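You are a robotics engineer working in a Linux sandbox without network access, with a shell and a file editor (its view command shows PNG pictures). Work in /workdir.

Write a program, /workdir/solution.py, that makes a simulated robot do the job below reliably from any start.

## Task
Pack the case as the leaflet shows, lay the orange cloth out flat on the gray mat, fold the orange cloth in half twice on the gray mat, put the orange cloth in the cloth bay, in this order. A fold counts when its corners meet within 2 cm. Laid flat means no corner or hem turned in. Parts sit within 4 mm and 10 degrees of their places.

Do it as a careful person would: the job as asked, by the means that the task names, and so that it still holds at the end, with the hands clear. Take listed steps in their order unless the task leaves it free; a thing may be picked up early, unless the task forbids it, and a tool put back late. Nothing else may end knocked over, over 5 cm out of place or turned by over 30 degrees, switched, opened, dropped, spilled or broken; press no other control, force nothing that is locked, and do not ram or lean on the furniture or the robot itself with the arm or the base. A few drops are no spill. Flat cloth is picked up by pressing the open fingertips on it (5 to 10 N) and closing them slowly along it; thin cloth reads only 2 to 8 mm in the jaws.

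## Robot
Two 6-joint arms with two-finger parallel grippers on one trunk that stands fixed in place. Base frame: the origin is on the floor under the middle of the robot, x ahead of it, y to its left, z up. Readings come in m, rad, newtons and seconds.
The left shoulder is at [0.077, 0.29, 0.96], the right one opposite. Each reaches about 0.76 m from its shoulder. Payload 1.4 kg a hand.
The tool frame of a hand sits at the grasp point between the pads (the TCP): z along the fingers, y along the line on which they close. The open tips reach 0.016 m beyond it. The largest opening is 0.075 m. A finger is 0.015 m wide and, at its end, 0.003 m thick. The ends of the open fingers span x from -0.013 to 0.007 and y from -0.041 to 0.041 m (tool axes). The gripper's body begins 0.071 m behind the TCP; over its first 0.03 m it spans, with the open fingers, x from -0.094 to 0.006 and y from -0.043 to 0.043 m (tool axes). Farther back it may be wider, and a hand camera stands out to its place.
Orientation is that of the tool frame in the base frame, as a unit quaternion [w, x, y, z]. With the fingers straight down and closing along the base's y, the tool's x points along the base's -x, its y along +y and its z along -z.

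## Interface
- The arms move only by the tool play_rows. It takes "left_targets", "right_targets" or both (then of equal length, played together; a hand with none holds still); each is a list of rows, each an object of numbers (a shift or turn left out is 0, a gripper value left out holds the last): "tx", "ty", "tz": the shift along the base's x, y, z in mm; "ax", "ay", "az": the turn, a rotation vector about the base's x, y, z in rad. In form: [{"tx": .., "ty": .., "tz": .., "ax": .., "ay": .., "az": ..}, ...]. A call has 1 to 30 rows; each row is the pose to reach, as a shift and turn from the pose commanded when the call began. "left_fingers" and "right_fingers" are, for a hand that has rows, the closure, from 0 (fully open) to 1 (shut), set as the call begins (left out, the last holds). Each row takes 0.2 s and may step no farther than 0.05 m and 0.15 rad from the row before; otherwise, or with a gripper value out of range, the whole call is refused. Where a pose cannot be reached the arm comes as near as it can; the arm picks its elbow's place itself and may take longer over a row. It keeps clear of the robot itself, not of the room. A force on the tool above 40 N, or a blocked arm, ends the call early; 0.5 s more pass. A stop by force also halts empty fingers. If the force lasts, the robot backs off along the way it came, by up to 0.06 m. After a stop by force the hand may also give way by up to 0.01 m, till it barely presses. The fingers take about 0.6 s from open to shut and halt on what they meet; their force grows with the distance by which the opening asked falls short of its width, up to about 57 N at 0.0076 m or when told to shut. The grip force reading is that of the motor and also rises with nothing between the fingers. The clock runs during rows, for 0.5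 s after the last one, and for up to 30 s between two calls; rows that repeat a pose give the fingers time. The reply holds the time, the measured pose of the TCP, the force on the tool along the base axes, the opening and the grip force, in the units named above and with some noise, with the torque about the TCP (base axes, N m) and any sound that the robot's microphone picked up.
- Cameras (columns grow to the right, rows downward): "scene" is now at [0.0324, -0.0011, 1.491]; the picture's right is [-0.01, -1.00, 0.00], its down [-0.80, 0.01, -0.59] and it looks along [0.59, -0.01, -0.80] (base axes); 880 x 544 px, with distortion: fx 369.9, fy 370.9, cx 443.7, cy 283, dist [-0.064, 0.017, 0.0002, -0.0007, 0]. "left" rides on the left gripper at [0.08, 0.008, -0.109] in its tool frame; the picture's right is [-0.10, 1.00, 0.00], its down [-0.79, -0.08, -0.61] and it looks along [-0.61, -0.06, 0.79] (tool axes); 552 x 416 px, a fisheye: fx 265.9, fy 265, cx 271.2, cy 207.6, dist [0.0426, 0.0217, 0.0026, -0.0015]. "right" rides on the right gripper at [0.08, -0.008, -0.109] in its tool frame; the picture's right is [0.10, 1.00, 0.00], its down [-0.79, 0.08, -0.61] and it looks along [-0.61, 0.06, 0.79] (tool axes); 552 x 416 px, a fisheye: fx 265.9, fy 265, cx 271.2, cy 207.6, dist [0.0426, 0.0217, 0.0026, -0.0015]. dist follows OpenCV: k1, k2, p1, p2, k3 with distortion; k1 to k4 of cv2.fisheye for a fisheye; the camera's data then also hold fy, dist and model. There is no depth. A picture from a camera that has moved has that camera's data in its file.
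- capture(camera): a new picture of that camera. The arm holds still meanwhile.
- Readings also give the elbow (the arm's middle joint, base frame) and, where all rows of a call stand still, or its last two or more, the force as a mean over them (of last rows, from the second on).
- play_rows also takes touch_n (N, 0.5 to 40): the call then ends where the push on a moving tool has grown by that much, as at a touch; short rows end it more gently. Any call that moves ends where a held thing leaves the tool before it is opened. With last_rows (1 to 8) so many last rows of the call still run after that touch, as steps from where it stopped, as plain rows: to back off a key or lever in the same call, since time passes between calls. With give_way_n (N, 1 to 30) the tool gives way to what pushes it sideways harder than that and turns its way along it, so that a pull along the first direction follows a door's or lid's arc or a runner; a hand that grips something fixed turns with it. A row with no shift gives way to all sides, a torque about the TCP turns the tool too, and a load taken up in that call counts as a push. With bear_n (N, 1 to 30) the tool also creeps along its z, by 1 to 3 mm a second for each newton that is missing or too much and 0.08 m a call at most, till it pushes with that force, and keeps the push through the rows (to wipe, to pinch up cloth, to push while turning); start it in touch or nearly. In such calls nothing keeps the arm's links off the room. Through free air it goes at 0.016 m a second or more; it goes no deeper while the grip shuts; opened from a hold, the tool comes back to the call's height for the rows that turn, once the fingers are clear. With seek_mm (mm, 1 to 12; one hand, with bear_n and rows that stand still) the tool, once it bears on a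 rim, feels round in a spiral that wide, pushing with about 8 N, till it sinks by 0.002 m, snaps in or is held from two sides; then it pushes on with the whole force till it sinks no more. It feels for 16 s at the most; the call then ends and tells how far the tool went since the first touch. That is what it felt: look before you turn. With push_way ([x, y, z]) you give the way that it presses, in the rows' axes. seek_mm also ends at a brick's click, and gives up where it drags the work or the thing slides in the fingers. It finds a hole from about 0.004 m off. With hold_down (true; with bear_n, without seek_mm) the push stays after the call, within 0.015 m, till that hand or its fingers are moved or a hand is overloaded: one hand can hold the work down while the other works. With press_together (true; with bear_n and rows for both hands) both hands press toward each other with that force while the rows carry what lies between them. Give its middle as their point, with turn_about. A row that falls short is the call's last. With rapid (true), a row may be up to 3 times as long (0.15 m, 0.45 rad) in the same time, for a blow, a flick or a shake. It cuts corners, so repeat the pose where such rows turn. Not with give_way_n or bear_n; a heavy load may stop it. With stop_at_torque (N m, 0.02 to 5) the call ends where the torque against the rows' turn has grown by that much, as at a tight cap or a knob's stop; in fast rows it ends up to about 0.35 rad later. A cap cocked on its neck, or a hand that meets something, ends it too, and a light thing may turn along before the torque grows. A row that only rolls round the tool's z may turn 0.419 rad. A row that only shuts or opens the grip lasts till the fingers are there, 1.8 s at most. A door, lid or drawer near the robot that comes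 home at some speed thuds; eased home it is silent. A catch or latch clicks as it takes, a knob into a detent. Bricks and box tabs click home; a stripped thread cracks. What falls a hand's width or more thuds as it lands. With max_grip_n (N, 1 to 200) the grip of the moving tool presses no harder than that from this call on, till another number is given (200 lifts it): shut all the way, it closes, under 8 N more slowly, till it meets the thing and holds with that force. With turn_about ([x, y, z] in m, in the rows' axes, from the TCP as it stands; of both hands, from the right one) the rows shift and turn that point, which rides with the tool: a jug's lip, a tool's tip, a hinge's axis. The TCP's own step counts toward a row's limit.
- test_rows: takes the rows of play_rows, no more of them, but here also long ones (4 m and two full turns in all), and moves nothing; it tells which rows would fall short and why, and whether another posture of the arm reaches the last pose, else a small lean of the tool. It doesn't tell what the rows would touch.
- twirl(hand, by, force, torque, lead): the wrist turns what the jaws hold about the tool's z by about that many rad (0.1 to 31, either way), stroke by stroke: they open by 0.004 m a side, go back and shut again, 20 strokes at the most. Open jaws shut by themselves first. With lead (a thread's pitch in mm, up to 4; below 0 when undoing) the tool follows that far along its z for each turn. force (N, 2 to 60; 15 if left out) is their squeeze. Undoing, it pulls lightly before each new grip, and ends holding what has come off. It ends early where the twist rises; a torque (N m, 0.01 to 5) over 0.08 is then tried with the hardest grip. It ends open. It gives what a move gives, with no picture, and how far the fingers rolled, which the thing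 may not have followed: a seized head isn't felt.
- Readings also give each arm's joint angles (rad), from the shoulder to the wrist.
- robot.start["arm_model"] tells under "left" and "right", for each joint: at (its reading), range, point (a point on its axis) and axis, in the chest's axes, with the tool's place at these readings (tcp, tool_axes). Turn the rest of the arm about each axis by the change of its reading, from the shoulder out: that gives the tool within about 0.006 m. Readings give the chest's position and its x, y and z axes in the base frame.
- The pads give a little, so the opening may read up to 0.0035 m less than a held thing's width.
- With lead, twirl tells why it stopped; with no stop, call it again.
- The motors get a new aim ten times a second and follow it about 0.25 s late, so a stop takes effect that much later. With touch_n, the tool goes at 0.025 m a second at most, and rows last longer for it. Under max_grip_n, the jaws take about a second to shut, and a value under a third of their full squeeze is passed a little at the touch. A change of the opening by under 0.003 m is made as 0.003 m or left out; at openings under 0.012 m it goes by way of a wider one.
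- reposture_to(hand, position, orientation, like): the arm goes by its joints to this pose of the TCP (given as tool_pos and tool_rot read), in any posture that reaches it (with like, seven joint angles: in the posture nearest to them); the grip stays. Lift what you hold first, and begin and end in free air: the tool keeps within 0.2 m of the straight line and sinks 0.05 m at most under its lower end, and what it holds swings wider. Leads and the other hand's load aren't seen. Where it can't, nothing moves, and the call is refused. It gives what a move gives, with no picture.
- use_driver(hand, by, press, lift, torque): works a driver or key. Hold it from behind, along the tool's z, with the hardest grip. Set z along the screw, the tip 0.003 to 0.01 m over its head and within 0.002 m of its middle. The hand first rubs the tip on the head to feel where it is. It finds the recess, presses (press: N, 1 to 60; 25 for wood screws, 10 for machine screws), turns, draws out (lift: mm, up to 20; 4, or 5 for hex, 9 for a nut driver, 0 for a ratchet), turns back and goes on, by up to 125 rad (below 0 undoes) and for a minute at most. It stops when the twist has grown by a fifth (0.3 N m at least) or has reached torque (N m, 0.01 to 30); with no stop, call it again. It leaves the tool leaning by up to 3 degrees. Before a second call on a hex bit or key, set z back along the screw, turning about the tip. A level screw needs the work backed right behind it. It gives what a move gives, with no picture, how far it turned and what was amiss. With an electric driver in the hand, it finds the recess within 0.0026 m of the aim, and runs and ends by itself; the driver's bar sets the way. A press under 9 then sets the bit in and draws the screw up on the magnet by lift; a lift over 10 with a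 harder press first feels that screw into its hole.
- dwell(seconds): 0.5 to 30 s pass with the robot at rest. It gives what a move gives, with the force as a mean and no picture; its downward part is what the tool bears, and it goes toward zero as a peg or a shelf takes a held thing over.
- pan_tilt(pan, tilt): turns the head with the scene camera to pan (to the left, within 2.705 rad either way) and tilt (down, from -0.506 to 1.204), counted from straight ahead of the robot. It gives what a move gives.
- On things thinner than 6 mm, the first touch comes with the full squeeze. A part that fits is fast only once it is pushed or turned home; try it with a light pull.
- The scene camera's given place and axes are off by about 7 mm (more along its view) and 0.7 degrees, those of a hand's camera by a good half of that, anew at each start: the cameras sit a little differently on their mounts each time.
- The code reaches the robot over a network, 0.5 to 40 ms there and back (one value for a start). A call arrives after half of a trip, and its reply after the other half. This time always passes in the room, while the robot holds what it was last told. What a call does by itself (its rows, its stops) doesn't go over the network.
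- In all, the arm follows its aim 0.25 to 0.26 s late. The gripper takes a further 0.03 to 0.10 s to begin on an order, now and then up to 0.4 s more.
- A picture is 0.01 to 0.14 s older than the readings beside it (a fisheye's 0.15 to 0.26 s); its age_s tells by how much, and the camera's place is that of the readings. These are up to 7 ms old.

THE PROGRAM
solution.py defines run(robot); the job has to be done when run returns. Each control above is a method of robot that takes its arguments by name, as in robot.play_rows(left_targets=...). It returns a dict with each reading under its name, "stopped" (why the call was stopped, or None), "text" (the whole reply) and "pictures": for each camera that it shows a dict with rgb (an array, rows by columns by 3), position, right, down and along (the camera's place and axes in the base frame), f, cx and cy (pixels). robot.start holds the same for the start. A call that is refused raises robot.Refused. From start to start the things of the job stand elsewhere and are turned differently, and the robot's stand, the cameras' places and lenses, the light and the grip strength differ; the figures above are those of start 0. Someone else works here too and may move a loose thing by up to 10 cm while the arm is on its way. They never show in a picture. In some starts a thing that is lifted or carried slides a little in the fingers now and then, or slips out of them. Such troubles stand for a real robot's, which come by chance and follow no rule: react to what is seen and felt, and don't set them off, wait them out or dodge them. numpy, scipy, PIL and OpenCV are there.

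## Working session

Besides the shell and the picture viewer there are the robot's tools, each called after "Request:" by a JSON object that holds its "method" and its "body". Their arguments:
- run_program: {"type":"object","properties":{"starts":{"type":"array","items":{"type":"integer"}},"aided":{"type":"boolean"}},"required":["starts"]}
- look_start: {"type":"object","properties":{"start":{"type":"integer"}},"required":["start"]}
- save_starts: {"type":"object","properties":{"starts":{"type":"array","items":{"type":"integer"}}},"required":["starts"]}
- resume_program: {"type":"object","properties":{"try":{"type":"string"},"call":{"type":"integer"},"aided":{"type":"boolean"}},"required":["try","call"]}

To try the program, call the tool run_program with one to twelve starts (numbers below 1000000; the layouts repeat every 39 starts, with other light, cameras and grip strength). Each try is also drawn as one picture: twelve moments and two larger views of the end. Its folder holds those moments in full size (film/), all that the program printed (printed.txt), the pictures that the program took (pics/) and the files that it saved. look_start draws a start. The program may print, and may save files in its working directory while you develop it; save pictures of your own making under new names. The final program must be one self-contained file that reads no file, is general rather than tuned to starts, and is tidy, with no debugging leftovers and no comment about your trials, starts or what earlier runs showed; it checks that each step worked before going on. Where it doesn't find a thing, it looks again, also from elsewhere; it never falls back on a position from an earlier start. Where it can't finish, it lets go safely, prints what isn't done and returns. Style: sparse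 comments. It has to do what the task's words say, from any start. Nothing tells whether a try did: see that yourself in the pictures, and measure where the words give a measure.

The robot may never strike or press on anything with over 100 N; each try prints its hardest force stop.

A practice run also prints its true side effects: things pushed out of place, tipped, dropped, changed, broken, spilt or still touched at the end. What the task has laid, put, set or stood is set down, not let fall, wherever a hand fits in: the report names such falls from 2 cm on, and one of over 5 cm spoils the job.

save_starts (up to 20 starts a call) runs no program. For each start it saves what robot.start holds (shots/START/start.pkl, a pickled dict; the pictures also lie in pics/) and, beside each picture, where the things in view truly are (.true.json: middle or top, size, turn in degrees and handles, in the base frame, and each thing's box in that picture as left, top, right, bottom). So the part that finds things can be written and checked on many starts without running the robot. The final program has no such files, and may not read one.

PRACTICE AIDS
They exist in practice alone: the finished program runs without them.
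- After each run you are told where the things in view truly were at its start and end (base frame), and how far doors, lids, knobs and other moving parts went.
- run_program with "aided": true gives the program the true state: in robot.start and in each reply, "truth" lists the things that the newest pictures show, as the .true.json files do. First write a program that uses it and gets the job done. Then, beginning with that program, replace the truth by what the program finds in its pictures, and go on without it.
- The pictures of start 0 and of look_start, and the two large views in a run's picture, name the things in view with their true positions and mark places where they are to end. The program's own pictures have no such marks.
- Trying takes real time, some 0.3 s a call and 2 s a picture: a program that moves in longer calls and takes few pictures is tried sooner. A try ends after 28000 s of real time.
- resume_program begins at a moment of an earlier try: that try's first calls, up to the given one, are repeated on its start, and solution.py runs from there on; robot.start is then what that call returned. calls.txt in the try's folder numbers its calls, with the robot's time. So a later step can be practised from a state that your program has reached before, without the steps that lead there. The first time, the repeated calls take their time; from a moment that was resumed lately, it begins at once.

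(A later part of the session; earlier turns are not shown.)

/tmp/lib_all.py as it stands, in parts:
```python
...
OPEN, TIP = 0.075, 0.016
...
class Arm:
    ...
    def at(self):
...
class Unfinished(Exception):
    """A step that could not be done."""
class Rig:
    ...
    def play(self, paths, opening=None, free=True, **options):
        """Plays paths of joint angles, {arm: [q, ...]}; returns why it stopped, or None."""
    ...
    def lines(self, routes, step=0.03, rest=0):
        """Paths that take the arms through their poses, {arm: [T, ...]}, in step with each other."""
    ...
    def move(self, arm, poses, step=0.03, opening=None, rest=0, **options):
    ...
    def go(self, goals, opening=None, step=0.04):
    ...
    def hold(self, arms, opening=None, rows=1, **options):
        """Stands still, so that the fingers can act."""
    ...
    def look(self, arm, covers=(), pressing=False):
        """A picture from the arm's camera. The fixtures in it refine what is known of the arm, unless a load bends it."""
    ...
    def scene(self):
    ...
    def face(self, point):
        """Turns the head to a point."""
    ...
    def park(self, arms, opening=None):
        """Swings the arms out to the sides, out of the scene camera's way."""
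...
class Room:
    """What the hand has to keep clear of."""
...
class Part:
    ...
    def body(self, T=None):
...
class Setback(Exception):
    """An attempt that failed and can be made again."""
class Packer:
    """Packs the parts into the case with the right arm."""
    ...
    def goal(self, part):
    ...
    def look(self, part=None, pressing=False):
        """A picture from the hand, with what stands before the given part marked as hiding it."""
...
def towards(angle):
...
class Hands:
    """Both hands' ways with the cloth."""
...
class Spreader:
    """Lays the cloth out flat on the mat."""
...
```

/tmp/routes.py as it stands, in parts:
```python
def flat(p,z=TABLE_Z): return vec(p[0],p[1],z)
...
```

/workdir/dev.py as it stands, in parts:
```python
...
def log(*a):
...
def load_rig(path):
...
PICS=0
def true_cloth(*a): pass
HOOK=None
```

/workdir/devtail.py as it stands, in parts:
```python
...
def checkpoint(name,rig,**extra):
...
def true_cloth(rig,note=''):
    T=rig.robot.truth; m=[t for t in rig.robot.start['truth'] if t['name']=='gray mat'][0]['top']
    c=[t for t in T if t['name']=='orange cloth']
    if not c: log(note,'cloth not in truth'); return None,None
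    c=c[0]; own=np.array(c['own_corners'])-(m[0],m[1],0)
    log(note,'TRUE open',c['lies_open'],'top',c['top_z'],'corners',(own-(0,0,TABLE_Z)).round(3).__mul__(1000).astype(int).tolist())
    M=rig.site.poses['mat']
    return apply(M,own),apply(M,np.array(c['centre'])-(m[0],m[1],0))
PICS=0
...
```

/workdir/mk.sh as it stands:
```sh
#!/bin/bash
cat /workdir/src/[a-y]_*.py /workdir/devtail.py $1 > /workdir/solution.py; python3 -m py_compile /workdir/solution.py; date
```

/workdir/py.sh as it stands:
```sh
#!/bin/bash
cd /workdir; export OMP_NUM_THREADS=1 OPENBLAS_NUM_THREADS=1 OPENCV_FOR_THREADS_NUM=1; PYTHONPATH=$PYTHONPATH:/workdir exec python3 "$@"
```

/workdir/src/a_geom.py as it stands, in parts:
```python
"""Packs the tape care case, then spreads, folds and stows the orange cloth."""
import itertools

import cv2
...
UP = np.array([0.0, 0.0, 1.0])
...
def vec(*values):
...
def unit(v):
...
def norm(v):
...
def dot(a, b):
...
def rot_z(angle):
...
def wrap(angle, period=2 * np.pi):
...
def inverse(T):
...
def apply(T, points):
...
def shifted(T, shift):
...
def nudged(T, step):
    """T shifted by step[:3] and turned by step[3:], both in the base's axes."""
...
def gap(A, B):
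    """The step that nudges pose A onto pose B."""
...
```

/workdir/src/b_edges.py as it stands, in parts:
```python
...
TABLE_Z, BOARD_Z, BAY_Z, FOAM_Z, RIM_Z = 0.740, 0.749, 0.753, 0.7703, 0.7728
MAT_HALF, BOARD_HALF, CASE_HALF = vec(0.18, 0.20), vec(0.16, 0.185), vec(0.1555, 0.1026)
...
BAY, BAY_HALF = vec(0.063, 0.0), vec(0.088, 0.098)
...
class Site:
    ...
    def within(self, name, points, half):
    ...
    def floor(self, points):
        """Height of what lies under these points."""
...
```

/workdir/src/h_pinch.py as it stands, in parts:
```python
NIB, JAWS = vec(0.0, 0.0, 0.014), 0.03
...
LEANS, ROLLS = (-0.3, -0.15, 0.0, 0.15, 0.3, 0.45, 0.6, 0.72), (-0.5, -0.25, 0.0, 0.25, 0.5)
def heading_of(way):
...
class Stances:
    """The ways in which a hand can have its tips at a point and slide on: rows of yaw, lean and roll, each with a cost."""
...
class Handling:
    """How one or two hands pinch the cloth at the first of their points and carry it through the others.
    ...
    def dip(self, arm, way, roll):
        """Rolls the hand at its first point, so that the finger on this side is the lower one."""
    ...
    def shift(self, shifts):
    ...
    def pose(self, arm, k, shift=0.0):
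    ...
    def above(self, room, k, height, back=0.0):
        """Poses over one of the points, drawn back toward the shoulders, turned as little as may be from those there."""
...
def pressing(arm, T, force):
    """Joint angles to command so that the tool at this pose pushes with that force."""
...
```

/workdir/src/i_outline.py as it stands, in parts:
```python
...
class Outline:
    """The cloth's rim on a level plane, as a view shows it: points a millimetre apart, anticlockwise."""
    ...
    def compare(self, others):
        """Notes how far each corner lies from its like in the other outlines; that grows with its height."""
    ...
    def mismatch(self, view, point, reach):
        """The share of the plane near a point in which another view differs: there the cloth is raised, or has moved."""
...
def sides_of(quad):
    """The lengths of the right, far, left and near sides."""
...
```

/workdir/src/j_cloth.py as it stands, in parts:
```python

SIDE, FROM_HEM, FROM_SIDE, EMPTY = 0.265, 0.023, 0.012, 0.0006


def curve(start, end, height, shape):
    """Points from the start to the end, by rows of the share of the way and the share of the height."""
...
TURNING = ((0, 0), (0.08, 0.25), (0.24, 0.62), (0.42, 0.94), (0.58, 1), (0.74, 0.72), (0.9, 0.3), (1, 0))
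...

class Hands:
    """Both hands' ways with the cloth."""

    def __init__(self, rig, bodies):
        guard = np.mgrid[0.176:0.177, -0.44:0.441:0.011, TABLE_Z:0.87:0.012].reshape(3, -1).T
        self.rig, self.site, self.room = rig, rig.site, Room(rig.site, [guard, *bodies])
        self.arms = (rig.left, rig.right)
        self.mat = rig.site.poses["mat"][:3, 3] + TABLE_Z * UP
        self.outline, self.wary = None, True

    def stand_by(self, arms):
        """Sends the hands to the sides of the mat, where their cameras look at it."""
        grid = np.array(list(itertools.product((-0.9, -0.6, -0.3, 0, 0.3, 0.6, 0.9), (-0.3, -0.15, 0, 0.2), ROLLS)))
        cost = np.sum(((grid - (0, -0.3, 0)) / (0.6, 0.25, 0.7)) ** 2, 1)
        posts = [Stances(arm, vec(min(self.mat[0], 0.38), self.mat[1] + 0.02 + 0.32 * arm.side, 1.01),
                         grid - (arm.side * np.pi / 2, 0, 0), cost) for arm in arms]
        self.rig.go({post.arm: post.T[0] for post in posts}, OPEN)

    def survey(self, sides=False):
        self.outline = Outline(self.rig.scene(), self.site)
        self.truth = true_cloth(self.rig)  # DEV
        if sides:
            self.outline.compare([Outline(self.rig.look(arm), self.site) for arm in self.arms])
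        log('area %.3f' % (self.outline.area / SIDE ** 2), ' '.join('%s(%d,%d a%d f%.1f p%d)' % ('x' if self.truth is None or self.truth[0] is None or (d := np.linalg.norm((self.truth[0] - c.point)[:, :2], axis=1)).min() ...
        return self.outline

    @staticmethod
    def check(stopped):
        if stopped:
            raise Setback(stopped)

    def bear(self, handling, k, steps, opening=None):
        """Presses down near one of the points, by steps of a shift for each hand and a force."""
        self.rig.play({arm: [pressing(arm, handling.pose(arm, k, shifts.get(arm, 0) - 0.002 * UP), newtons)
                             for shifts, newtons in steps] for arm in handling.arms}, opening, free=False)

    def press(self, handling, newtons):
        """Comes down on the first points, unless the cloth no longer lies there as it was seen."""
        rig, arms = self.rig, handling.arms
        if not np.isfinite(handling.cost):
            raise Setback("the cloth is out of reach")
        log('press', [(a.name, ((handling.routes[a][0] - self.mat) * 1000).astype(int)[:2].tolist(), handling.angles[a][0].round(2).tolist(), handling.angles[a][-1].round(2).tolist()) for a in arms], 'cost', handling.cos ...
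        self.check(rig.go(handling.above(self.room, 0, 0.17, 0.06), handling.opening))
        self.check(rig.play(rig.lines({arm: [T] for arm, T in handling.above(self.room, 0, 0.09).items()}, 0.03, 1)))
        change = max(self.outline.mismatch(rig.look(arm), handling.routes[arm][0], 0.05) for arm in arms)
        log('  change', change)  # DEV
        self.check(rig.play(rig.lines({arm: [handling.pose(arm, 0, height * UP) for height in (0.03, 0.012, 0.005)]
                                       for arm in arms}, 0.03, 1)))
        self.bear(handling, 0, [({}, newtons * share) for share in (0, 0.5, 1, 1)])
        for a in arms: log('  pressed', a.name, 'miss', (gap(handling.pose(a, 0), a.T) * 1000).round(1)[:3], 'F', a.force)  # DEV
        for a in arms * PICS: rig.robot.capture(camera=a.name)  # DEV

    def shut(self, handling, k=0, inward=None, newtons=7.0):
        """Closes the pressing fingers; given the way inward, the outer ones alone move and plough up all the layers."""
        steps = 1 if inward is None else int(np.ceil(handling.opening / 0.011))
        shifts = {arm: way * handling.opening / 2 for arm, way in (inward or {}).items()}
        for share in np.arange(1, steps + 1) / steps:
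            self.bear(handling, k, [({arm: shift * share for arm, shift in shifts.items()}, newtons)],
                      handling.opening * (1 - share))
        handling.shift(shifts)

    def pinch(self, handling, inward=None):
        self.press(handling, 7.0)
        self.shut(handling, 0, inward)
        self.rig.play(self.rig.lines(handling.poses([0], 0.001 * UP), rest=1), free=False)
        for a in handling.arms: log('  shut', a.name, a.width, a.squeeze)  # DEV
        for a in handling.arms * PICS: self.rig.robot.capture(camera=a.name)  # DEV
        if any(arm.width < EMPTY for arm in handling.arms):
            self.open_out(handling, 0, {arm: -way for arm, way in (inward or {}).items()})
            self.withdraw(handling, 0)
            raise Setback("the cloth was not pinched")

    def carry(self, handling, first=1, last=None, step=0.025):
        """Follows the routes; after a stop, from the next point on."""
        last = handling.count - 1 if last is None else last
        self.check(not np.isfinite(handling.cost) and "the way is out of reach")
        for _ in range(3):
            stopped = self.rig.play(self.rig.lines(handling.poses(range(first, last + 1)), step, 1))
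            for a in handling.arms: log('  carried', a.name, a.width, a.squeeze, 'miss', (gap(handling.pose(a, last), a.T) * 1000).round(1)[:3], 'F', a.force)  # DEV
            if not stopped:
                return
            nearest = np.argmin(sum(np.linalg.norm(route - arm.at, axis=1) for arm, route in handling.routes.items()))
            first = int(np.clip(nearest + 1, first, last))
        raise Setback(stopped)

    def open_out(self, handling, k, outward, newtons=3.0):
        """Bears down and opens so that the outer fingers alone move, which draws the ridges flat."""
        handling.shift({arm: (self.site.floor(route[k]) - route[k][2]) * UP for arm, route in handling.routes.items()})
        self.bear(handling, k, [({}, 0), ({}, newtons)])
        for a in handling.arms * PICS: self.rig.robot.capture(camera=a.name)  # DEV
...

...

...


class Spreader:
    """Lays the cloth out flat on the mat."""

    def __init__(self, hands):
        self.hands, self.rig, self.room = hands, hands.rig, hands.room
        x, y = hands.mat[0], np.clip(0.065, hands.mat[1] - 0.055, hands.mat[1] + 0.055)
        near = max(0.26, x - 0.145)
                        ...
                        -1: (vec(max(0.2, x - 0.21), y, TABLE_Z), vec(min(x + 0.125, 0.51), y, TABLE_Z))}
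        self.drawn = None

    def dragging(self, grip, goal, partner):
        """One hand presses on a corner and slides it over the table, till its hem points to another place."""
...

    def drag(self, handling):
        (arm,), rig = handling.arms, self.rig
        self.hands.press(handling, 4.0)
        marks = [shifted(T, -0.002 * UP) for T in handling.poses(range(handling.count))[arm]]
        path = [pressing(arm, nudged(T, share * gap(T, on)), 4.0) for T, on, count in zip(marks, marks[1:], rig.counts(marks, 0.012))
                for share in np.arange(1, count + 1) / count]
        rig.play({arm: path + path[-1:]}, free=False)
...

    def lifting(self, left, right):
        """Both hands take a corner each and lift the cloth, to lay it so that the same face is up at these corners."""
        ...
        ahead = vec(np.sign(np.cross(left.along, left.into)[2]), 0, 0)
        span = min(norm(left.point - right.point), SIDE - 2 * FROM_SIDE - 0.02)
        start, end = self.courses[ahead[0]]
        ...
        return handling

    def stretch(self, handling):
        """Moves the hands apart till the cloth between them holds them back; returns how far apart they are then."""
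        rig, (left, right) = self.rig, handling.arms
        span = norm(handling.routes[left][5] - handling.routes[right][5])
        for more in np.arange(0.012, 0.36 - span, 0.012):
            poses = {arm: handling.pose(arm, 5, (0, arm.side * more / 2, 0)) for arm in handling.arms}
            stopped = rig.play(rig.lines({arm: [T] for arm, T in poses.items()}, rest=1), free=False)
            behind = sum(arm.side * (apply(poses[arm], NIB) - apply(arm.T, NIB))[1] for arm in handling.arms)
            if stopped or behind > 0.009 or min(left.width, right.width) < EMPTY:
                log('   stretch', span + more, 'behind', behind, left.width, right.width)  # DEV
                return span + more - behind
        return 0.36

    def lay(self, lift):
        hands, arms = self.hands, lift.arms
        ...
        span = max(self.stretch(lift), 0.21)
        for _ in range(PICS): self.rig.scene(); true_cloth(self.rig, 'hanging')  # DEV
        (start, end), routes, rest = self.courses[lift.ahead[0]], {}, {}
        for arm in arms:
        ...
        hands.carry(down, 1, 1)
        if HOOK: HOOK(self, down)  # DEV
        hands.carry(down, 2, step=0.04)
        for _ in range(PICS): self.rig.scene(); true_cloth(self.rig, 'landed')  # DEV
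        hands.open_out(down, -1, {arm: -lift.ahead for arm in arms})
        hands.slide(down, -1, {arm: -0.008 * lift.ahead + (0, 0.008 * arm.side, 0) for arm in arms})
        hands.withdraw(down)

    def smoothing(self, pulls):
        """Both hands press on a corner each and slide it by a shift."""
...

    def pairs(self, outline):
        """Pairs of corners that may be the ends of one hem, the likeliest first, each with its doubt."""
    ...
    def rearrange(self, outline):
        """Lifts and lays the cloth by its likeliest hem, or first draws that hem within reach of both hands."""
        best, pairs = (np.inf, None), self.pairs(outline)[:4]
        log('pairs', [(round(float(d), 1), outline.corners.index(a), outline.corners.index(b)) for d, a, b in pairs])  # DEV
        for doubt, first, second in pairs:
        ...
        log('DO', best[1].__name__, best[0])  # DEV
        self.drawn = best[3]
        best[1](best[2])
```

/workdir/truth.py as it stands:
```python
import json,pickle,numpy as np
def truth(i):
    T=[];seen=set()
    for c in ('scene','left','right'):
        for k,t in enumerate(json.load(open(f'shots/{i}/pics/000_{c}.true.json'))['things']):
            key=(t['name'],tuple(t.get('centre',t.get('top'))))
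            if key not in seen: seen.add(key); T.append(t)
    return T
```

```bash
cd /workdir && cp -r src /tmp/src_backup_1700 && python3 - <<'E'
s=open('src/j_cloth.py').read()
head,rest=s.split('class Hands:')
hands,spreader=rest.split('class Spreader:')
head=head.replace('''SIDE, FROM_HEM, FROM_SIDE, EMPTY = 0.265, 0.023, 0.012, 0.0006
''','''SIDE, FROM_HEM, FROM_SIDE, EMPTY, FRICTION = 0.265, 0.023, 0.012, 0.0006, 0.9
''')
hands='''
    """Both hands' ways with the cloth."""

    def __init__(self, rig, bodies):
        guard = np.mgrid[0.176:0.177, -0.44:0.441:0.011, TABLE_Z:0.87:0.012].reshape(3, -1).T
        self.rig, self.site, self.room = rig, rig.site, Room(rig.site, [guard, *bodies])
        self.arms = (rig.left, rig.right)
        self.mat = rig.site.poses["mat"][:3, 3] + TABLE_Z * UP
        self.outline, self.wary = None, True

    def stand_by(self, arms):
        """Sends the hands to the sides of the mat, where their cameras look at it."""
        grid = np.array(list(itertools.product((-0.9, -0.6, -0.3, 0, 0.3, 0.6, 0.9), (-0.3, -0.15, 0, 0.2), ROLLS)))
        cost = np.sum(((grid - (0, -0.3, 0)) / (0.6, 0.25, 0.7)) ** 2, 1)
        posts = [Stances(arm, vec(min(self.mat[0], 0.38), self.mat[1] + 0.02 + 0.32 * arm.side, 1.01),
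                         grid - (arm.side * np.pi / 2, 0, 0), cost) for arm in arms]
        if goals := {post.arm: post.T[0] for post in posts if norm(post.arm.at - post.T[0, :3, 3]) > 0.03}:
            self.rig.go(goals, OPEN)

    def survey(self):
        self.outline = Outline(self.rig.scene(), self.site)
        self.truth = true_cloth(self.rig)  # DEV
        log('area %.3f' % (self.outline.area / SIDE ** 2), ' '.join('%s(%d,%d a%d f%.1f)' % ('x' if self.truth is None or self.truth[0] is None or (d := np.linalg.norm((self.truth[0] - c.point)[:, :2], axis=1)).min() > 0.01 else d.argmin(), *(c.point - self.mat)[:2] * 1000, np.degrees(c.angle), c.flaw) for c in self.outline.corners), (sides_of(q) * 1000).astype(int) if (q := self.outline.quad()) else '')  # DEV
        return self.outline

    def look_from_the_sides(self):
        self.stand_by(self.arms)
        self.outline.compare([Outline(self.rig.look(arm), self.site) for arm in self.arms])
        log('parallax', [int(c.parallax * 1000) for c in self.outline.corners])  # DEV

    @staticmethod
    def check(stopped):
        if stopped:
            raise Setback(stopped)

    def bear(self, handling, k, steps, opening=None):
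        """Presses down near one of the points, by steps of a shift for each hand and a force."""
        self.rig.play({arm: [pressing(arm, handling.pose(arm, k, shifts.get(arm, 0) - 0.002 * UP), -newtons * UP)
                             for shifts, newtons in steps] for arm in handling.arms}, opening, free=False)

    def glide(self, routes, newtons):
        """Slides the pressing fingers through their poses, pushing ahead by what friction holds them back."""
        counts, paths = np.max([self.rig.counts(poses, 0.009) for poses in routes.values()], 0), {}
        for arm, poses in routes.items():
            rows = [(nudged(T, share * gap(T, on)), unit(gap(T, on)[:3])) for T, on, count in zip(poses, poses[1:], counts)
                    for share in np.arange(1, count + 1) / count]
            paths[arm] = [pressing(arm, shifted(T, -0.002 * UP), newtons * (FRICTION * way - UP))
                          for T, way in rows + [rows[-1], rows[-1], (poses[-1], 0.0)]]
        self.rig.play(paths, free=False)
        for a, poses in routes.items(): log('  slid', a.name, (gap(poses[0], a.T)[:3] * 1000).round(), (gap(poses[0], poses[-1])[:3] * 1000).round(), a.force)  # DEV

    def slide(self, handling, k, shifts, newtons=3.0):
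        self.glide({arm: [handling.pose(arm, k), handling.pose(arm, k, shift)] for arm, shift in shifts.items()}, newtons)
        handling.shift(shifts)

    def press(self, handling, newtons):
        """Comes down on the first points, unless the cloth no longer lies there as it was seen."""
        rig, arms = self.rig, handling.arms
        self.check(not np.isfinite(handling.cost) and "the cloth is out of reach")
        log('press', [(a.name, ((handling.routes[a][0] - self.mat) * 1000).astype(int)[:2].tolist(), handling.angles[a][0].round(2).tolist(), handling.angles[a][-1].round(2).tolist()) for a in arms], 'cost', handling.cost)  # DEV
        if idle := [arm for arm in self.arms if arm not in arms and arm.at[0] > 0.15]:
            rig.park(idle)
        self.check(rig.go(handling.above(self.room, 0, 0.17, 0.06), handling.opening))
        self.check(rig.play(rig.lines({arm: [T] for arm, T in handling.above(self.room, 0, 0.09).items()}, 0.03, 1)))
        change = max(self.outline.mismatch(rig.look(arm), handling.routes[arm][0], 0.05) for arm in arms)
        log('  change', change)  # DEV
        self.wary = not self.wary or change < 0.3
        self.check(not self.wary and "the cloth was moved")
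        self.check(rig.play(rig.lines({arm: [handling.pose(arm, 0, height * UP) for height in (0.03, 0.012, 0.005)]
                                       for arm in arms}, 0.03, 1)))
        self.bear(handling, 0, [({}, newtons * share) for share in (0, 0.5, 1, 1)])
        for a in arms: log('  pressed', a.name, 'miss', (gap(handling.pose(a, 0), a.T) * 1000).round(1)[:3], 'F', a.force)  # DEV
        peek(self, 'pressed', arms)  # DEV

    def shut(self, handling, k=0, inward=None, newtons=7.0):
        """Closes the pressing fingers; given the way inward, the outer ones alone move and plough up all the layers."""
        steps = 1 if inward is None else int(np.ceil(handling.opening / 0.011))
        shifts = {arm: way * handling.opening / 2 for arm, way in (inward or {}).items()}
        for share in np.arange(1, steps + 1) / steps:
            self.bear(handling, k, [({arm: shift * share for arm, shift in shifts.items()}, newtons)],
                      handling.opening * (1 - share))
        handling.shift(shifts)

    def pinch(self, handling, inward=None):
        self.press(handling, 7.0)
        self.shut(handling, 0, inward)
        self.rig.play(self.rig.lines(handling.poses([0], 0.001 * UP), rest=1), free=False)
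        for a in handling.arms: log('  shut', a.name, a.width, a.squeeze)  # DEV
        peek(self, 'shut', handling.arms)  # DEV
        if any(arm.width < EMPTY for arm in handling.arms):
            self.open_out(handling, 0, {arm: -way for arm, way in (inward or {}).items()})
            self.withdraw(handling, 0)
            raise Setback("the cloth was not pinched")

    def carry(self, handling, first=1, last=None, step=0.025):
        """Follows the routes; after a stop, from the next point on."""
        last = handling.count - 1 if last is None else last
        self.check(not np.isfinite(handling.cost) and "the way is out of reach")
        for _ in range(3):
            stopped = self.rig.play(self.rig.lines(handling.poses(range(first, last + 1)), step, 1))
            for a in handling.arms: log('  carried', a.name, a.width, a.squeeze, 'miss', (gap(handling.pose(a, last), a.T) * 1000).round(1)[:3], 'F', a.force)  # DEV
            if not stopped:
                return
            nearest = np.argmin(sum(np.linalg.norm(route - arm.at, axis=1) for arm, route in handling.routes.items()))
            first = int(np.clip(nearest + 1, first, last))
        raise Setback(stopped)

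    def land(self, handling, k, newtons):
        """Presses down on what lies under one of the points."""
        handling.shift({arm: (self.site.floor(route[k]) - route[k][2]) * UP for arm, route in handling.routes.items()})
        self.bear(handling, k, [({}, 0), ({}, newtons)])

    def open_out(self, handling, k, outward, newtons=3.0):
        """Bears down and opens so that the outer fingers alone move, which draws the ridges flat."""
        self.land(handling, k, newtons)
        shifts = {arm: way * handling.opening / 2 for arm, way in outward.items()}
        for share in (0.5, 1):
            self.bear(handling, k, [({arm: shift * share for arm, shift in shifts.items()}, newtons)], handling.opening * share)
        handling.shift(shifts)
        peek(self, 'opened', handling.arms)  # DEV

    def sweep(self, handling, shifts):
        """Lets go of a hem that was turned over, and strokes the flap that the fingers held out flat."""
        self.rig.hold(handling.arms, 0.02)
        peek(self, 'let go', handling.arms)  # DEV
        self.rig.play(self.rig.lines({arm: [handling.pose(arm, -1, shift)] for arm, shift in shifts.items()}, 0.01, 1), free=False)
        handling.shift(shifts)
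        peek(self, 'swept', handling.arms)  # DEV

    def withdraw(self, handling, k=-1):
        rig, arms = self.rig, handling.arms
        near, far = handling.above(self.room, k, 0.09), handling.above(self.room, k, 0.17, 0.06)
        rig.play(rig.lines({arm: [handling.pose(arm, k, 0.03 * UP), near[arm], far[arm]] for arm in arms}))
        self.stand_by(arms)

    def clear(self):
        """From wherever they stand, the hands set down what they hold and go back."""
        rig = self.rig
        if holding := [arm for arm in self.arms if EMPTY < arm.width < 0.009]:
            with contextlib.suppress(Unfinished):
                rig.play(rig.lines({arm: [shifted(arm.T, min(self.site.floor(arm.at) + 0.035 - arm.at[2], 0) * UP)]
                                    for arm in holding}))
            rig.hold(holding, JAWS)
        for arm in self.arms:
            for height in (0.03, 0.06, 0.06):
                with contextlib.suppress(Unfinished):
                    if arm.at[2] < 0.9:
                        rig.move(arm, [shifted(arm.T, height * (UP + 0.3 * unit((arm.base - arm.at) * (arm.at[0] > 0.3))))])
        self.stand_by(self.arms)
'''
open('src/j_cloth.py','w').write(head+'class Hands:'+hands)
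sp='\n\nSQUARE = SIDE / 2 * np.array([(-1, -1, 0), (1, -1, 0), (1, 1, 0), (-1, 1, 0)])\n\n\nclass Spreader:'+spreader
open('src/k_spread.py','w').write(sp)
a=open('src/a_geom.py').read().replace('import itertools\n','import contextlib\nimport itertools\n'); open('src/a_geom.py','w').write(a)
E
python3 - <<'E'
import re
p='/workdir/src/k_spread.py'; s=open(p).read()
s=s.replace('''        self.drawn = None

    def dragging''','''        nearest = max(0.242, x - 0.165) + SIDE / 2
        self.bounds = (vec(nearest, max(y - 0.015, hands.mat[1] - 0.055), TABLE_Z),
                       vec(nearest + 0.012, min(y + 0.015, hands.mat[1] + 0.055), TABLE_Z))
        self.drawn, self.pulls = None, 0

    def dragging''')
s=s.replace("np.clip(0.065, hands.mat[1] - 0.055, hands.mat[1] + 0.055)","np.clip(0.065, hands.mat[1] - 0.05, hands.mat[1] + 0.05)")
a=s.index('    def drag(self'); b=s.index('    def lifting')
s=s[:a]+'''    def drag(self, handling):
        self.hands.press(handling, 4.0)
        self.hands.glide(handling.poses(range(handling.count)), 4.0)
        self.hands.withdraw(handling)

'''+s[b:]
a=s.index('    def stretch(self'); b=s.index('    def lay(self')
s=s[:a]+'''    def stretch(self, handling):
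        """Moves the hands apart till the hem hangs straight, or the cloth holds them back; returns their span."""
        rig, (left, right) = self.rig, handling.arms
        span = norm(handling.routes[left][5] - handling.routes[right][5])
        for wider in np.linspace(span, SPAN, 2 + int((SPAN - span) / 0.014))[1:]:
            poses = {arm: handling.pose(arm, 5, (0, arm.side * (wider - span) / 2, 0)) for arm in handling.arms}
            stopped = rig.play(rig.lines({arm: [T] for arm, T in poses.items()}, rest=1), free=False)
            behind = sum(arm.side * (apply(poses[arm], NIB) - apply(arm.T, NIB))[1] for arm in handling.arms)
            if stopped or behind > 0.009 or min(left.width, right.width) < EMPTY:
                log('   stretch', wider, 'behind', behind, left.width, right.width)  # DEV
                return wider - behind
        return SPAN

'''+s[b:]
s=s.replace("SQUARE = SIDE","SPAN = SIDE - 2 * FROM_SIDE - 0.01\nSQUARE = SIDE").replace("SIDE - 2 * FROM_SIDE - 0.02)","SPAN - 0.012)")
s=s.replace("        for _ in range(PICS): self.rig.scene(); true_cloth(self.rig, 'hanging')  # DEV\n","        peek(hands, 'hanging')  # DEV\n")
s=s.replace("        for _ in range(PICS): self.rig.scene(); true_cloth(self.rig, 'landed')  # DEV\n","        peek(hands, 'landed')  # DEV\n")
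s=s.replace("        if HOOK: HOOK(self, down)  # DEV\n","")
s=s.replace("-0.008 * lift.ahead + (0, 0.008 * arm.side, 0)","-0.003 * lift.ahead + (0, 0.004 * arm.side, 0)")
a=s.index('    def smoothing'); b=s.index('    def pairs')
s=s[:a]+'''    def misses(self, quad):
        """The way from each corner to its place in the nearest square that lies on the mat and in easy reach."""
        points = np.array([corner.point for corner in quad])
        own = points - points.mean(0)
        turn = np.arctan2(np.cross(SQUARE, own)[:, 2].sum(), dot(SQUARE, own).sum())
        return np.clip(points.mean(0), *self.bounds) + SQUARE @ rot_z(np.clip(turn, -0.05, 0.05)).T - points

    def smoothing(self, pulls):
        """Both hands press on a corner each and slide it by a shift."""
        options = []
        for arms in (self.hands.arms, self.hands.arms[::-1]):
            chosen = {arm: pulls[arms.index(arm)] for arm in self.hands.arms}
            points = {arm: corner.point + 0.018 * corner.inward for arm, (corner, _) in chosen.items()}
            options.append(Handling(self.room, {arm: [point] for arm, point in points.items()},
                                    {arm: heading_of(point - arm.base) + np.pi / 2 for arm, point in points.items()},
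                                    slides={arm: shift for arm, (_, shift) in chosen.items()}, opening=0.012, slack=1.5))
        log('   smoothing', [round(h.cost, 1) for h in options])  # DEV
        return min(options, key=lambda handling: handling.cost)

    def smooth(self, quad):
        """Draws the side that gains the most by it taut and toward its place; tells whether any was worth it."""
        misses, options = self.misses(quad), []
        for k in range(4):
            along = unit(quad[k].point - quad[k - 1].point)
            outward, shifts = np.cross(along, UP), misses[[k - 1, k]]
            gain = (shifts[1] - shifts[0]) @ along + 0.5 * np.maximum(shifts @ outward - 0.004, 0).sum()
            shifts = shifts - np.outer(np.minimum(shifts @ outward, 0), outward) + np.outer((-0.0015, 0.0015), along)
            options.append((gain, list(zip((quad[k - 1], quad[k]), shifts))))
        log('gains', [int(g * 1000) for g, _ in options], (misses[:, :2] * 1000).astype(int).tolist())  # DEV
        for gain, pulls in sorted(options, key=lambda option: -option[0]):
            if gain > 0.008 + 0.002 * self.pulls and np.isfinite((handling := self.smoothing(pulls)).cost):
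                self.pulls += 1
                self.hands.press(handling, 3.0)
                self.hands.slide(handling, 0, handling.slides)
                self.hands.withdraw(handling)
                return True
        return False

'''+s[b:]
s=s.replace('''        best, pairs = (np.inf, None), self.pairs(outline)[:4]
''','''        self.hands.look_from_the_sides()
        best, pairs = (np.inf, None), self.pairs(outline)[:4]
''')
s=s.replace('''        self.drawn = best[3]
        best[1](best[2])''','''        self.drawn, self.pulls = best[3], 0
        best[1](best[2])

    def improve(self, outline):
        """Takes the next step toward a flat cloth on the mat; tells whether there was need of one."""
        quad = outline.quad()
        if quad and outline.area > 0.78 * SIDE ** 2 and all(c.flaw < 3 for c in quad) and sides_of(quad).min() > 0.215:
            if self.pulls < 8 and self.smooth(quad):
                return True
            if is_flat(outline):
                return False
        self.rearrange(outline)
        return True''')
open(p,'w').write(s)
p='/workdir/src/i_outline.py'; s=open(p).read()
E
cat >> /workdir/src/k_spread.py <<'E'


def is_flat(outline):
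    quad = outline.quad()
    return bool(quad and outline.area > 0.92 * SIDE ** 2 and sides_of(quad).min() > SIDE - 0.017
                and all(corner.flaw < 2 for corner in quad)
                and outline.site.within("mat", outline.rim, MAT_HALF + 0.006).all())
E
cat > /workdir/src/l_fold.py <<'E'


LAYING = ((0, 1.2), (0, 1.04), (0.1, 0.93), (0.29, 0.7), (0.5, 0.45), (0.73, 0.2), (0.88, 0.06), (0.95, 0.025), (1, 0))


def is_folded(outline, sides):
    """Whether the outline has these sides; layers whose corners miss each other by 2 cm make one of them 1 cm longer."""
    quad = outline.quad()
    return bool(quad and np.all(np.abs(sides_of(quad) - sides + 0.002) < 0.011)
                and abs(outline.area / (sides[0] * sides[1]) - 1) < 0.09)


class Folder:
    """Folds the flat cloth twice and puts it in its bay. A quad's corners count from the near right one."""

    def __init__(self, hands):
        self.hands, self.rig, self.room = hands, hands.rig, hands.room
        self.bay = apply(hands.site.poses["case"], vec(*BAY, BAY_Z))

    def halving(self, quad):
        """Both hands take the far hem to the near one."""
        near_right, far_right, far_left, near_left = (corner.point for corner in quad)
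        routes, closings, slides = {}, {}, {}
        for arm, far, near, far_way, near_way in ((self.rig.left, far_left, near_left, far_right, near_right),
                                                  (self.rig.right, far_right, near_right, far_left, near_left)):
            into = unit(near - far)
            routes[arm] = curve(far + 0.007 * into + 0.014 * unit(far_way - far),
                                near - 0.024 * into + 0.014 * unit(near_way - near) + 0.005 * UP, 0.105, TURNING)
            closings[arm], slides[arm] = heading_of(into), 0.028 * into + 0.001 * UP
        return Handling(self.room, routes, closings, slides=slides, slack=0.3)

    def halve(self, quad):
        hands, fold = self.hands, self.halving(quad)
        hands.pinch(fold)
        hands.carry(fold, step=0.03)
        peek(hands, 'arrived')  # DEV
        self.rig.hold(fold.arms, 0.045)
        hands.sweep(fold, fold.slides)
        hands.land(fold, -1, 2.5)
        hands.slide(fold, -1, {arm: vec(0, 0.005 * arm.side, 0) for arm in fold.arms}, 2.5)
        hands.withdraw(fold)

    @staticmethod
    def across(quad, share):
        """Points of the right and the left side, a share of the way from the far side to the near one."""
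        near_right, far_right, far_left, near_left = (corner.point for corner in quad)
        return far_right + share * (near_right - far_right), far_left + share * (near_left - far_left)

    def quartering(self, quad):
        """One hand takes both layers of the right side to the left one."""
        right, left = self.across(quad, 0.57)
        into = unit(left - right)
        route = curve(right + (JAWS / 2 - 0.004) * into, left - (0.034 + JAWS / 2) * into + 0.008 * UP, 0.1, TURNING)
        return min((Handling(self.room, {arm: route}, {arm: heading_of(into)}, slides={arm: 0.055 * into}, slack=0.15)
                    for arm in self.hands.arms), key=lambda handling: handling.cost), into

    def quarter(self, quad):
        hands, (fold, into) = self.hands, self.quartering(quad)
        hands.plough(fold, into, 0.04)
        hands.carry(fold, step=0.02)
        peek(hands, 'arrived')  # DEV
        hands.sweep(fold, {fold.arms[0]: 0.04 * into + 0.004 * UP})
        hands.withdraw(fold)

    def patting(self, corner):
        return min((Handling(self.room, {arm: [corner.point + 0.022 * corner.inward + 0.004 * UP]},
                             {arm: heading_of(corner.inward)}, opening=0.022, slack=0.5) for arm in self.hands.arms),
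                   key=lambda handling: handling.cost)

    def pat(self, corner):
        """Presses the springy corners of the layers together."""
        pat = self.patting(corner)
        self.hands.press(pat, 5.0)
        self.hands.withdraw(pat)

    def stowing(self, quad):
        """The right hand lifts the stack by its last crease and lays it, trailing, in the bay."""
        arm, opening = self.rig.right, 0.044
        right, left = self.across(quad, 0.57)
        into = unit(left - right)
        grip, start, end = right + (opening - 0.004) * into, self.bay + (-0.009, 0.076, 0.003), self.bay + (-0.009, -0.03, 0.006)
        high = vec(start[0], (grip[1] + start[1]) / 2 + 0.04, start[2] + 0.145)
        route = np.vstack([curve(grip, grip + (0, 0, 0), 0.14, ((0, 0), (0, 0.15), (0, 0.5), (0, 1))), high,
                           curve(start, end, 0.11, LAYING)])
        turns = np.minimum(np.maximum(np.arange(len(route)) - 2, 0) / 3, 1) * wrap(np.pi / 2 - heading_of(into))
        return Handling(self.room, {arm: route - opening / 2 * into}, {arm: heading_of(into)}, {arm: turns},
                        opening=opening, slack=0.15), into

    def stow(self, quad):
        hands, (stow, into) = self.hands, self.stowing(quad)
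        hands.plough(stow, into, 0.07)
        hands.carry(stow, step=0.02)
        peek(hands, 'arrived')  # DEV
        hands.open_out(stow, -1, {self.rig.right: vec(0, -1, 0)})
        hands.withdraw(stow)

    def stowed(self):
        """Whether the folded cloth lies inside its bay."""
        self.rig.park([self.rig.right])
        self.rig.face(self.bay)
        outline = Outline(self.rig.scene(), self.hands.site, BAY_Z + 0.004)
        true_cloth(self.rig, 'bay')  # DEV
        if outline.area < 0.2 * SIDE ** 2:
            return False
        own = apply(inverse(self.hands.site.poses["case"]), outline.rim)[:, :2] - BAY
        log('in bay', outline.area / SIDE ** 2, own.min(0), own.max(0), sides_of(q) if (q := outline.quad()) else '')  # DEV
        return bool(np.all(np.abs(own) < BAY_HALF + 0.004))
E
cd /workdir; grep -n "MAT_HALF\b.*=\|BAY_HALF.*=" src/b_edges.py | head
python3 - <<'E'
p='/workdir/src/j_cloth.py'; s=open(p).read()
a=s.index('    def shut(self'); b=s.index('    def carry(self')
s=s[:a]+'''    def pinch(self, handling):
        """Takes up a ridge of the top layer."""
        self.press(handling, 7.0)
        self.bear(handling, 0, [({}, 7.0)], 0.0)
        self.test_grip(handling, {})

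    def plough(self, handling, inward, dip):
        """Takes up all the layers at a side: the outer finger, set lower, closes on the inner one, which stands."""
        (arm,), steps = handling.arms, int(np.ceil(handling.opening / 0.0111))
        self.check(not np.isfinite(handling.cost) and "the cloth is out of reach")
        handling.dip(arm, -inward, dip)
        self.press(handling, 7.0)
        for share in np.arange(1, steps + 1) / steps:
            self.bear(handling, 0, [({arm: share * handling.opening / 2 * inward}, 7.0)], handling.opening * (1 - share))
        handling.shift({arm: handling.opening / 2 * inward})
        self.test_grip(handling, {arm: -inward})

    def test_grip(self, handling, outward):
        self.rig.play(self.rig.lines(handling.poses([0], 0.001 * UP), rest=1), free=False)
        for a in handling.arms: log('  shut', a.name, a.width, a.squeeze)  # DEV
        peek(self, 'shut', handling.arms)  # DEV
        if any(arm.width < EMPTY for arm in handling.arms):
            self.open_out(handling, 0, outward)
            self.withdraw(handling, 0)
            raise Setback("the cloth was not pinched")

'''+s[b:]
open(p,'w').write(s)
p='/workdir/devtail.py'; s=open(p).read()
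s=s.replace("PICS=0\nHOOK=None","""PICS=0
HOOK=None
def peek(H,note,arms=()):
    if PICS and (PICS is True or PICS==1 or note in PICS):
        H.rig.scene(); true_cloth(H.rig,note)
        for a in arms: H.rig.robot.capture(camera=a.name)""")
s=s.replace("""'corners',(own-(0,0,TABLE_Z)).round(3).__mul__(1000).astype(int).tolist())""","""'corners',(own-(0,0,TABLE_Z)).round(3).__mul__(1000).astype(int).tolist())
    D=np.sort(np.linalg.norm(own[:,None]-own,axis=2)[np.triu_indices(4,1)])
    if D[1]<0.06: log(note,'MEET',(D[D<0.1]*1000).round(1))""")
open(p,'w').write(s)
p='/workdir/dev.py'; s=open(p).read()+"def peek(*a): pass\n"; open(p,'w').write(s)
E
sed -n '/def dip/,/def shift/p' src/h_pinch.py
```

```text
182:MAT_HALF, BOARD_HALF, CASE_HALF = vec(0.18, 0.20), vec(0.16, 0.185), vec(0.1555, 0.1026)
189:BAY, BAY_HALF = vec(0.063, 0.0), vec(0.088, 0.098)
    def dip(self, arm, way, roll):
        """Rolls the hand at its first point, so that the finger on this side is the lower one."""
        self.angles[arm][0, 2] += roll
        across = self.pose(arm, 0)[:3, 1]
        if across[2] * (across @ way) > 0:
            self.angles[arm][0, 2] -= 2 * roll

    def shift(self, shifts):
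```

```bash
cd /workdir && cat >> src/l_fold.py <<'E'


class ClothJob:
    """Takes the cloth from a heap to its bay; each step is chosen by how the cloth is seen to lie."""

    def __init__(self, rig, bodies):
        self.hands = Hands(rig, bodies)
        self.spreader, self.folder = Spreader(self.hands), Folder(self.hands)
        self.folds, self.patted = 0, False

    def step(self):
        """Tells whether the cloth is stowed."""
        outline = self.hands.survey()
        quad = outline.quad()
        if self.folds == 2 and is_folded(outline, SIDE * vec(0.5, 0.5, 0.5, 0.5)):
            if self.patted:
                checkpoint('patted', self.hands.rig)  # DEV
                self.folder.stow(quad)
                return self.folder.stowed()
            checkpoint('f2', self.hands.rig)  # DEV
            self.patted = True
            self.folder.pat(quad[3])
        elif self.folds >= 1 and is_folded(outline, SIDE * vec(0.5, 1, 0.5, 1)):
            checkpoint('f1', self.hands.rig)  # DEV
            self.folds, self.patted = 2, False
            self.folder.quarter(quad)
        else:
            if self.folds: log('BADFOLD', self.folds); DEVSTOP()  # DEV
            self.folds = 0
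            if not self.spreader.improve(outline):
                checkpoint('flat', self.hands.rig)  # DEV
                self.folds = 1
                self.folder.halve(quad)
        return False

    def do(self):
        hands = self.hands
        hands.stand_by(hands.arms)
        for _ in range(STEPS):
            try:
                hands.rig.face(hands.mat - (0, 0.06, 0))
                if self.step():
                    return
            except (Setback, Unfinished) as setback:
                log('SETBACK', setback)  # DEV
                print("Trying again:", setback)
                hands.clear()
        raise Unfinished("the cloth is not folded and stowed")
E
python3 - <<'E'
p='/workdir/src/l_fold.py'; s=open(p).read()
s=s.replace("LAYING = (","STEPS = 40\nLAYING = (",1); open(p,'w').write(s)
p='/workdir/devtail.py'; s=open(p).read()
s+="\nclass DevStop(Exception): pass\ndef DEVSTOP(): raise DevStop()\n"; open(p,'w').write(s)
E
cat > /tmp/t3.py <<'E'
from dev import *
from types import SimpleNamespace as NS
def quad_of(pts):
    pts=np.array(pts); m=pts.mean(0)
    return [NS(point=p,inward=unit(unit(pts[k-1]-p)+unit(pts[(k+1)%4]-p))) for k,p in enumerate(pts)]
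mats=[(0.345,-0.01),(0.345,0.09),(0.345,0.19),(0.395,0.04),(0.395,0.09),(0.395,0.19),(0.445,0.09),(0.445,0.14)]
for s in (7,19):
  for mx,my in mats:
    rig,views,d=load_rig('runs/032_start%d/cp_smooth.pkl'%s); M=rig.site.poses['mat']; sh=vec(mx,my,0)-M[:3,3]*(1,1,0)
    for k in rig.site.poses: rig.site.poses[k]=shifted(rig.site.poses[k],sh)
    P=Packer(rig); bodies=[p.body(P.goal(p))[::3] for p in P.parts]
    H=Hands(rig,bodies); S=Spreader(H); F=Folder(H); out=[]
    for mid in (S.bounds[0],S.bounds[1]):
        t=time.time(); q=mid+SQUARE; h1=F.halving(quad_of(q))
        q2=q.copy(); q2[[1,2],0]-=SIDE/2; h2,_=F.quartering(quad_of(q2))
        q3=q2.copy(); q3[[0,1],1]+=SIDE/2; h3=F.patting(quad_of(q3)[3]); h4,_=F.stowing(quad_of(q3))
        Q=quad_of(q); sm=[S.smoothing([(Q[k-1],-0.01*(u:=unit(q[k]-q[k-1]))),(Q[k],0.01*u)]).cost for k in range(4)]
        out.append('h %.1f q %.1f%s p %.1f s %.1f sm %s (%.0fs)'%(h1.cost,h2.cost,h2.arms[0].name[0],h3.cost,h4.cost,np.round(sm,1),time.time()-t))
    print(s,mx,my,' | '.join(out))
E
./py.sh /tmp/t3.py
```

```text
7 0.345 -0.01 h inf q 0.0l p 0.0 s 0.0 sm [0.2 0.7 0.5 1.1] (5s) | h inf q 0.0l p 0.0 s 0.0 sm [0.1 inf 0.8 inf] (7s)
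7 0.345 0.09 h inf q 0.0l p 0.0 s 0.0 sm [0.2 0.7 0.5 0.8] (6s) | h inf q 0.0l p 0.0 s 0.0 sm [0.1 inf 0.8 inf] (4s)
7 0.345 0.19 h inf q 0.0l p 0.0 s 11.7 sm [0.  0.7 0.6 0.9] (4s) | h inf q 0.0l p 0.0 s 14.1 sm [0.  1.5 0.9 inf] (5s)
7 0.395 0.04 h 0.2 q 0.0l p 0.0 s 0.1 sm [0.2 0.2 0.1 0.3] (4s) | h 0.2 q 0.0l p 0.0 s 0.1 sm [0.1 0.3 0.1 0.4] (4s)
7 0.395 0.09 h 0.2 q 0.0l p 0.0 s 0.1 sm [0.2 0.2 0.1 0.3] (7s) | h 0.2 q 0.0l p 0.0 s 0.1 sm [0.1 0.3 0.1 0.4] (5s)
7 0.395 0.19 h 0.3 q 0.0l p 0.0 s 11.8 sm [0.  0.2 0.1 0.6] (4s) | h 0.5 q 0.0l p 0.0 s 11.8 sm [0.  0.3 0.3 0.6] (4s)
7 0.445 0.09 h 0.4 q 0.0l p 0.0 s 0.1 sm [0.  0.3 0.1 0.3] (5s) | h 0.6 q 0.0l p 0.0 s 0.1 sm [0.  0.5 0.2 0.4] (4s)
7 0.445 0.14 h 0.4 q 0.0l p 0.0 s 0.1 sm [0.  0.4 0.1 0.4] (3s) | h 0.6 q 0.0l p 0.0 s 0.2 sm [0.  0.4 0.3 0.4] (3s)
19 0.345 -0.01 h inf q 0.0l p 0.0 s 0.0 sm [0.2 0.9 0.6 0.7] (4s) | h inf q 0.0l p 0.0 s 0.0 sm [0.1 inf 0.6 inf] (6s)
19 0.345 0.09 h inf q 0.0l p 0.0 s 0.0 sm [0.2 0.8 0.6 0.8] (5s) | h inf q 0.0l p 0.0 s 0.0 sm [0.1 inf 0.8 inf] (5s)
19 0.345 0.19 h inf q 0.0l p 0.0 s 14.0 sm [0.  0.7 0.6 0.9] (3s) | h inf q 0.0l p 0.0 s 13.9 sm [0.  inf 0.8 inf] (4s)
19 0.395 0.04 h 0.2 q 0.0l p 0.0 s 0.0 sm [0.2 0.2 0.1 0.3] (5s) | h 0.2 q 0.0l p 0.0 s 0.1 sm [0.1 0.3 0.1 0.4] (5s)
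19 0.395 0.09 h 0.2 q 0.0l p 0.0 s 0.1 sm [0.2 0.2 0.1 0.3] (6s) | h 0.2 q 0.0l p 0.0 s 0.1 sm [0.1 0.3 0.1 0.4] (5s)
19 0.395 0.19 h 0.3 q 0.0l p 0.0 s 15.6 sm [0.  0.2 0.1 0.6] (4s) | h 0.5 q 0.0l p 0.0 s 15.5 sm [0.  0.3 0.3 0.7] (4s)
19 0.445 0.09 h 0.4 q 0.0l p 0.0 s 0.1 sm [0.  0.3 0.1 0.3] (5s) | h 0.6 q 0.0l p 0.0 s 0.1 sm [0.  0.5 0.2 0.4] (4s)
19 0.445 0.14 h 0.4 q 0.0l p 0.0 s 0.1 sm [0.  0.4 0.1 0.4] (5s) | h 0.6 q 0.0l p 0.0 s 0.2 sm [0.  0.4 0.3 0.4] (3s)
```

```bash
cd /workdir && cat > /tmp/t2.py <<'E'
from dev import *
print([t for t in truth(8) if 'leaf' in t['name']])
for s in range(39):
    m=[t for t in truth(s) if t['name']=='gray mat'][0]['top']; l=[t for t in truth(s) if 'leaf' in t['name']][0]
    if m[0]<0.35: print(s,m[:2],np.round(np.array(l.get('centre',l.get('top')))-m,3),l.get('yaw'),l.get('size'))
E
./py.sh /tmp/t2.py
```

```text
[{'name': 'case leaflet', 'centre': [0.667, -0.024, 0.873], 'size': [0.42, 0.193, 0.265], 'yaw': -80.0, 'tilt': 0, 'foot_top_z': [0.74, 1.005], 'box': [344, 57, 567, 226]}]Traceback (most recent call last):
  File "/tmp/t2.py", line 4, in <module>
    m=[t for t in truth(s) if t['name']=='gray mat'][0]['top']; l=[t for t in truth(s) if 'leaf' in t['name']][0]
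                                                                  ~~~~~~~~~~~~~~~~~~~~~~~~~~~~~~~~~~~~~~~~~~~~^^^
IndexError: list index out of range
```

```bash
cd /workdir && python3 - <<'E'
import cv2,numpy as np
ims=[cv2.imread(f'shots/{s}/pics/000_scene.png')[60:400,150:750] for s in (8,11,2,16,9,33)]
cv2.imwrite('v/a.png',np.vstack([np.hstack(ims[i:i+2]) for i in (0,2,4)]))
E
```

```text
(no output)
```

View /workdir/v/a.png

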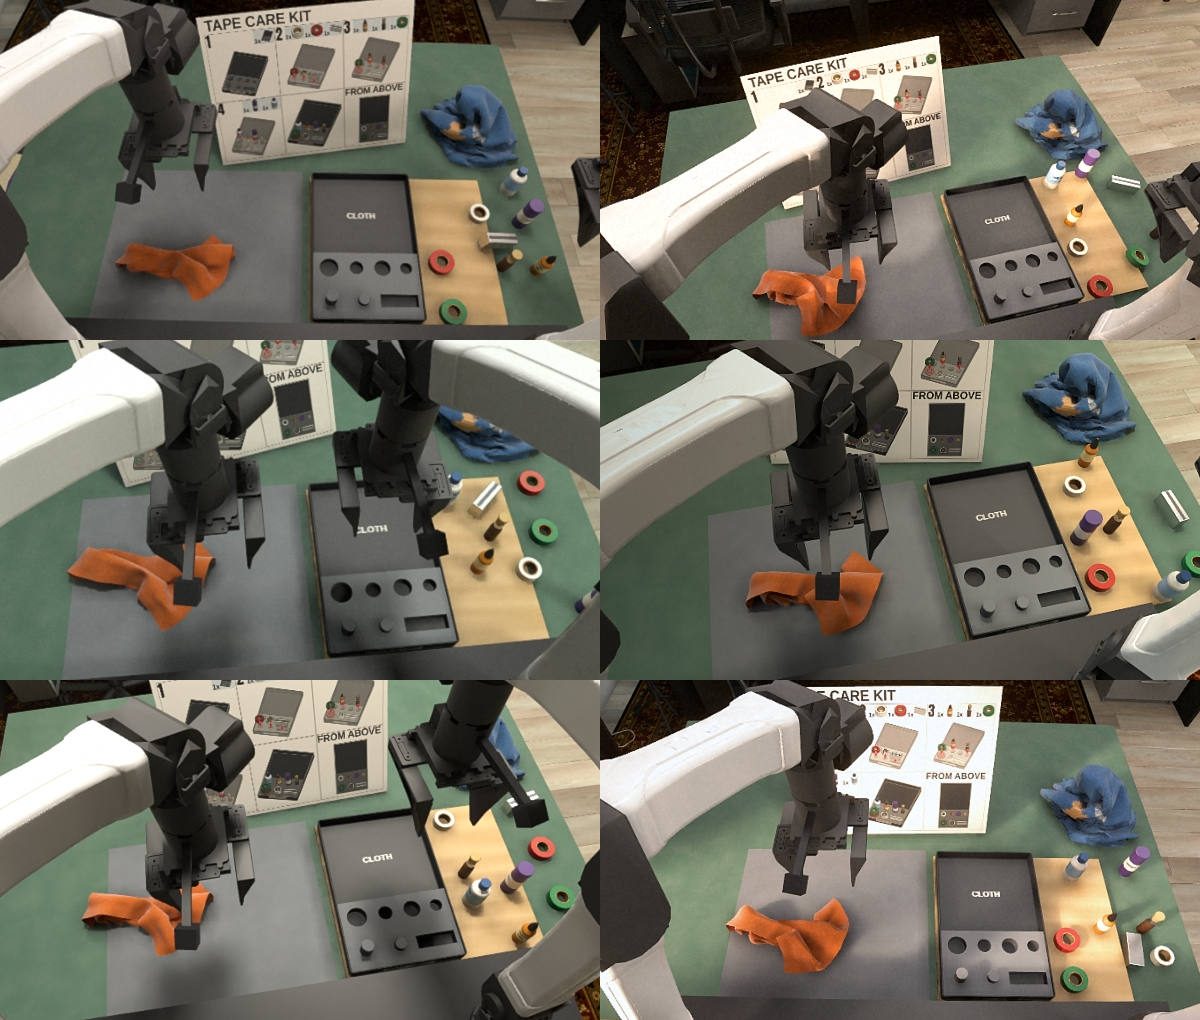

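```bash
cd /workdir && cat > /tmp/t2.py <<'E'
from dev import *
out=[]
for s in range(39):
    m=[t for t in truth(s) if t['name']=='gray mat'][0]['top']; l=[t for t in truth(s) if 'leaf' in t['name']]
    if not l: print(s,'none',m); continue
    l=l[0]; a=np.radians(l['yaw']+90); n=towards(a); u=towards(a+np.pi/2); c=np.array(l['centre'])-n*l['size'][1]/2-m
    e=[c+k*u*l['size'][0]/2 for k in (1,-1)]
    out.append((round(min(e[0][0],e[1][0])-0.18,3),s,m[0],np.round(e[0][:2],3).tolist(),np.round(e[1][:2],3).tolist()))
for o in sorted(out)[:8]: print(o)
E
./py.sh /tmp/t2.py
```

```text
0 none [0.445, 0.14, 0.74]
1 none [0.395, 0.09, 0.74]
3 none [0.395, 0.09, 0.74]
4 none [0.395, 0.09, 0.74]
5 none [0.445, 0.09, 0.74]
6 none [0.395, 0.09, 0.74]
7 none [0.395, 0.04, 0.74]
10 none [0.395, 0.09, 0.74]
12 none [0.395, 0.09, 0.74]
13 none [0.395, 0.04, 0.74]
14 none [0.395, 0.09, 0.74]
17 none [0.395, 0.09, 0.74]
18 none [0.395, 0.09, 0.74]
19 none [0.445, 0.14, 0.74]
20 none [0.395, 0.09, 0.74]
22 none [0.395, 0.09, 0.74]
24 none [0.395, 0.09, 0.74]
26 none [0.345, 0.14, 0.74]
28 none [0.395, 0.09, 0.74]
30 none [0.395, 0.14, 0.74]
31 none [0.395, 0.04, 0.74]
32 none [0.345, 0.04, 0.74]
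34 none [0.395, 0.09, 0.74]
35 none [0.395, 0.09, 0.74]
(np.float64(-0.001), 25, 0.395, [0.259, 0.041], [0.179, -0.372])
(np.float64(-0.001), 29, 0.345, [0.245, 0.172], [0.179, -0.243])
(np.float64(0.001), 21, 0.395, [0.225, 0.148], [0.181, -0.27])
(np.float64(0.01), 8, 0.345, [0.19, -0.024], [0.263, -0.438])
(np.float64(0.01), 37, 0.395, [0.19, -0.007], [0.205, -0.427])
(np.float64(0.013), 16, 0.345, [0.273, 0.07], [0.193, -0.343])
(np.float64(0.013), 38, 0.345, [0.193, 0.081], [0.229, -0.338])
(np.float64(0.017), 2, 0.345, [0.197, 0.119], [0.291, -0.29])
```

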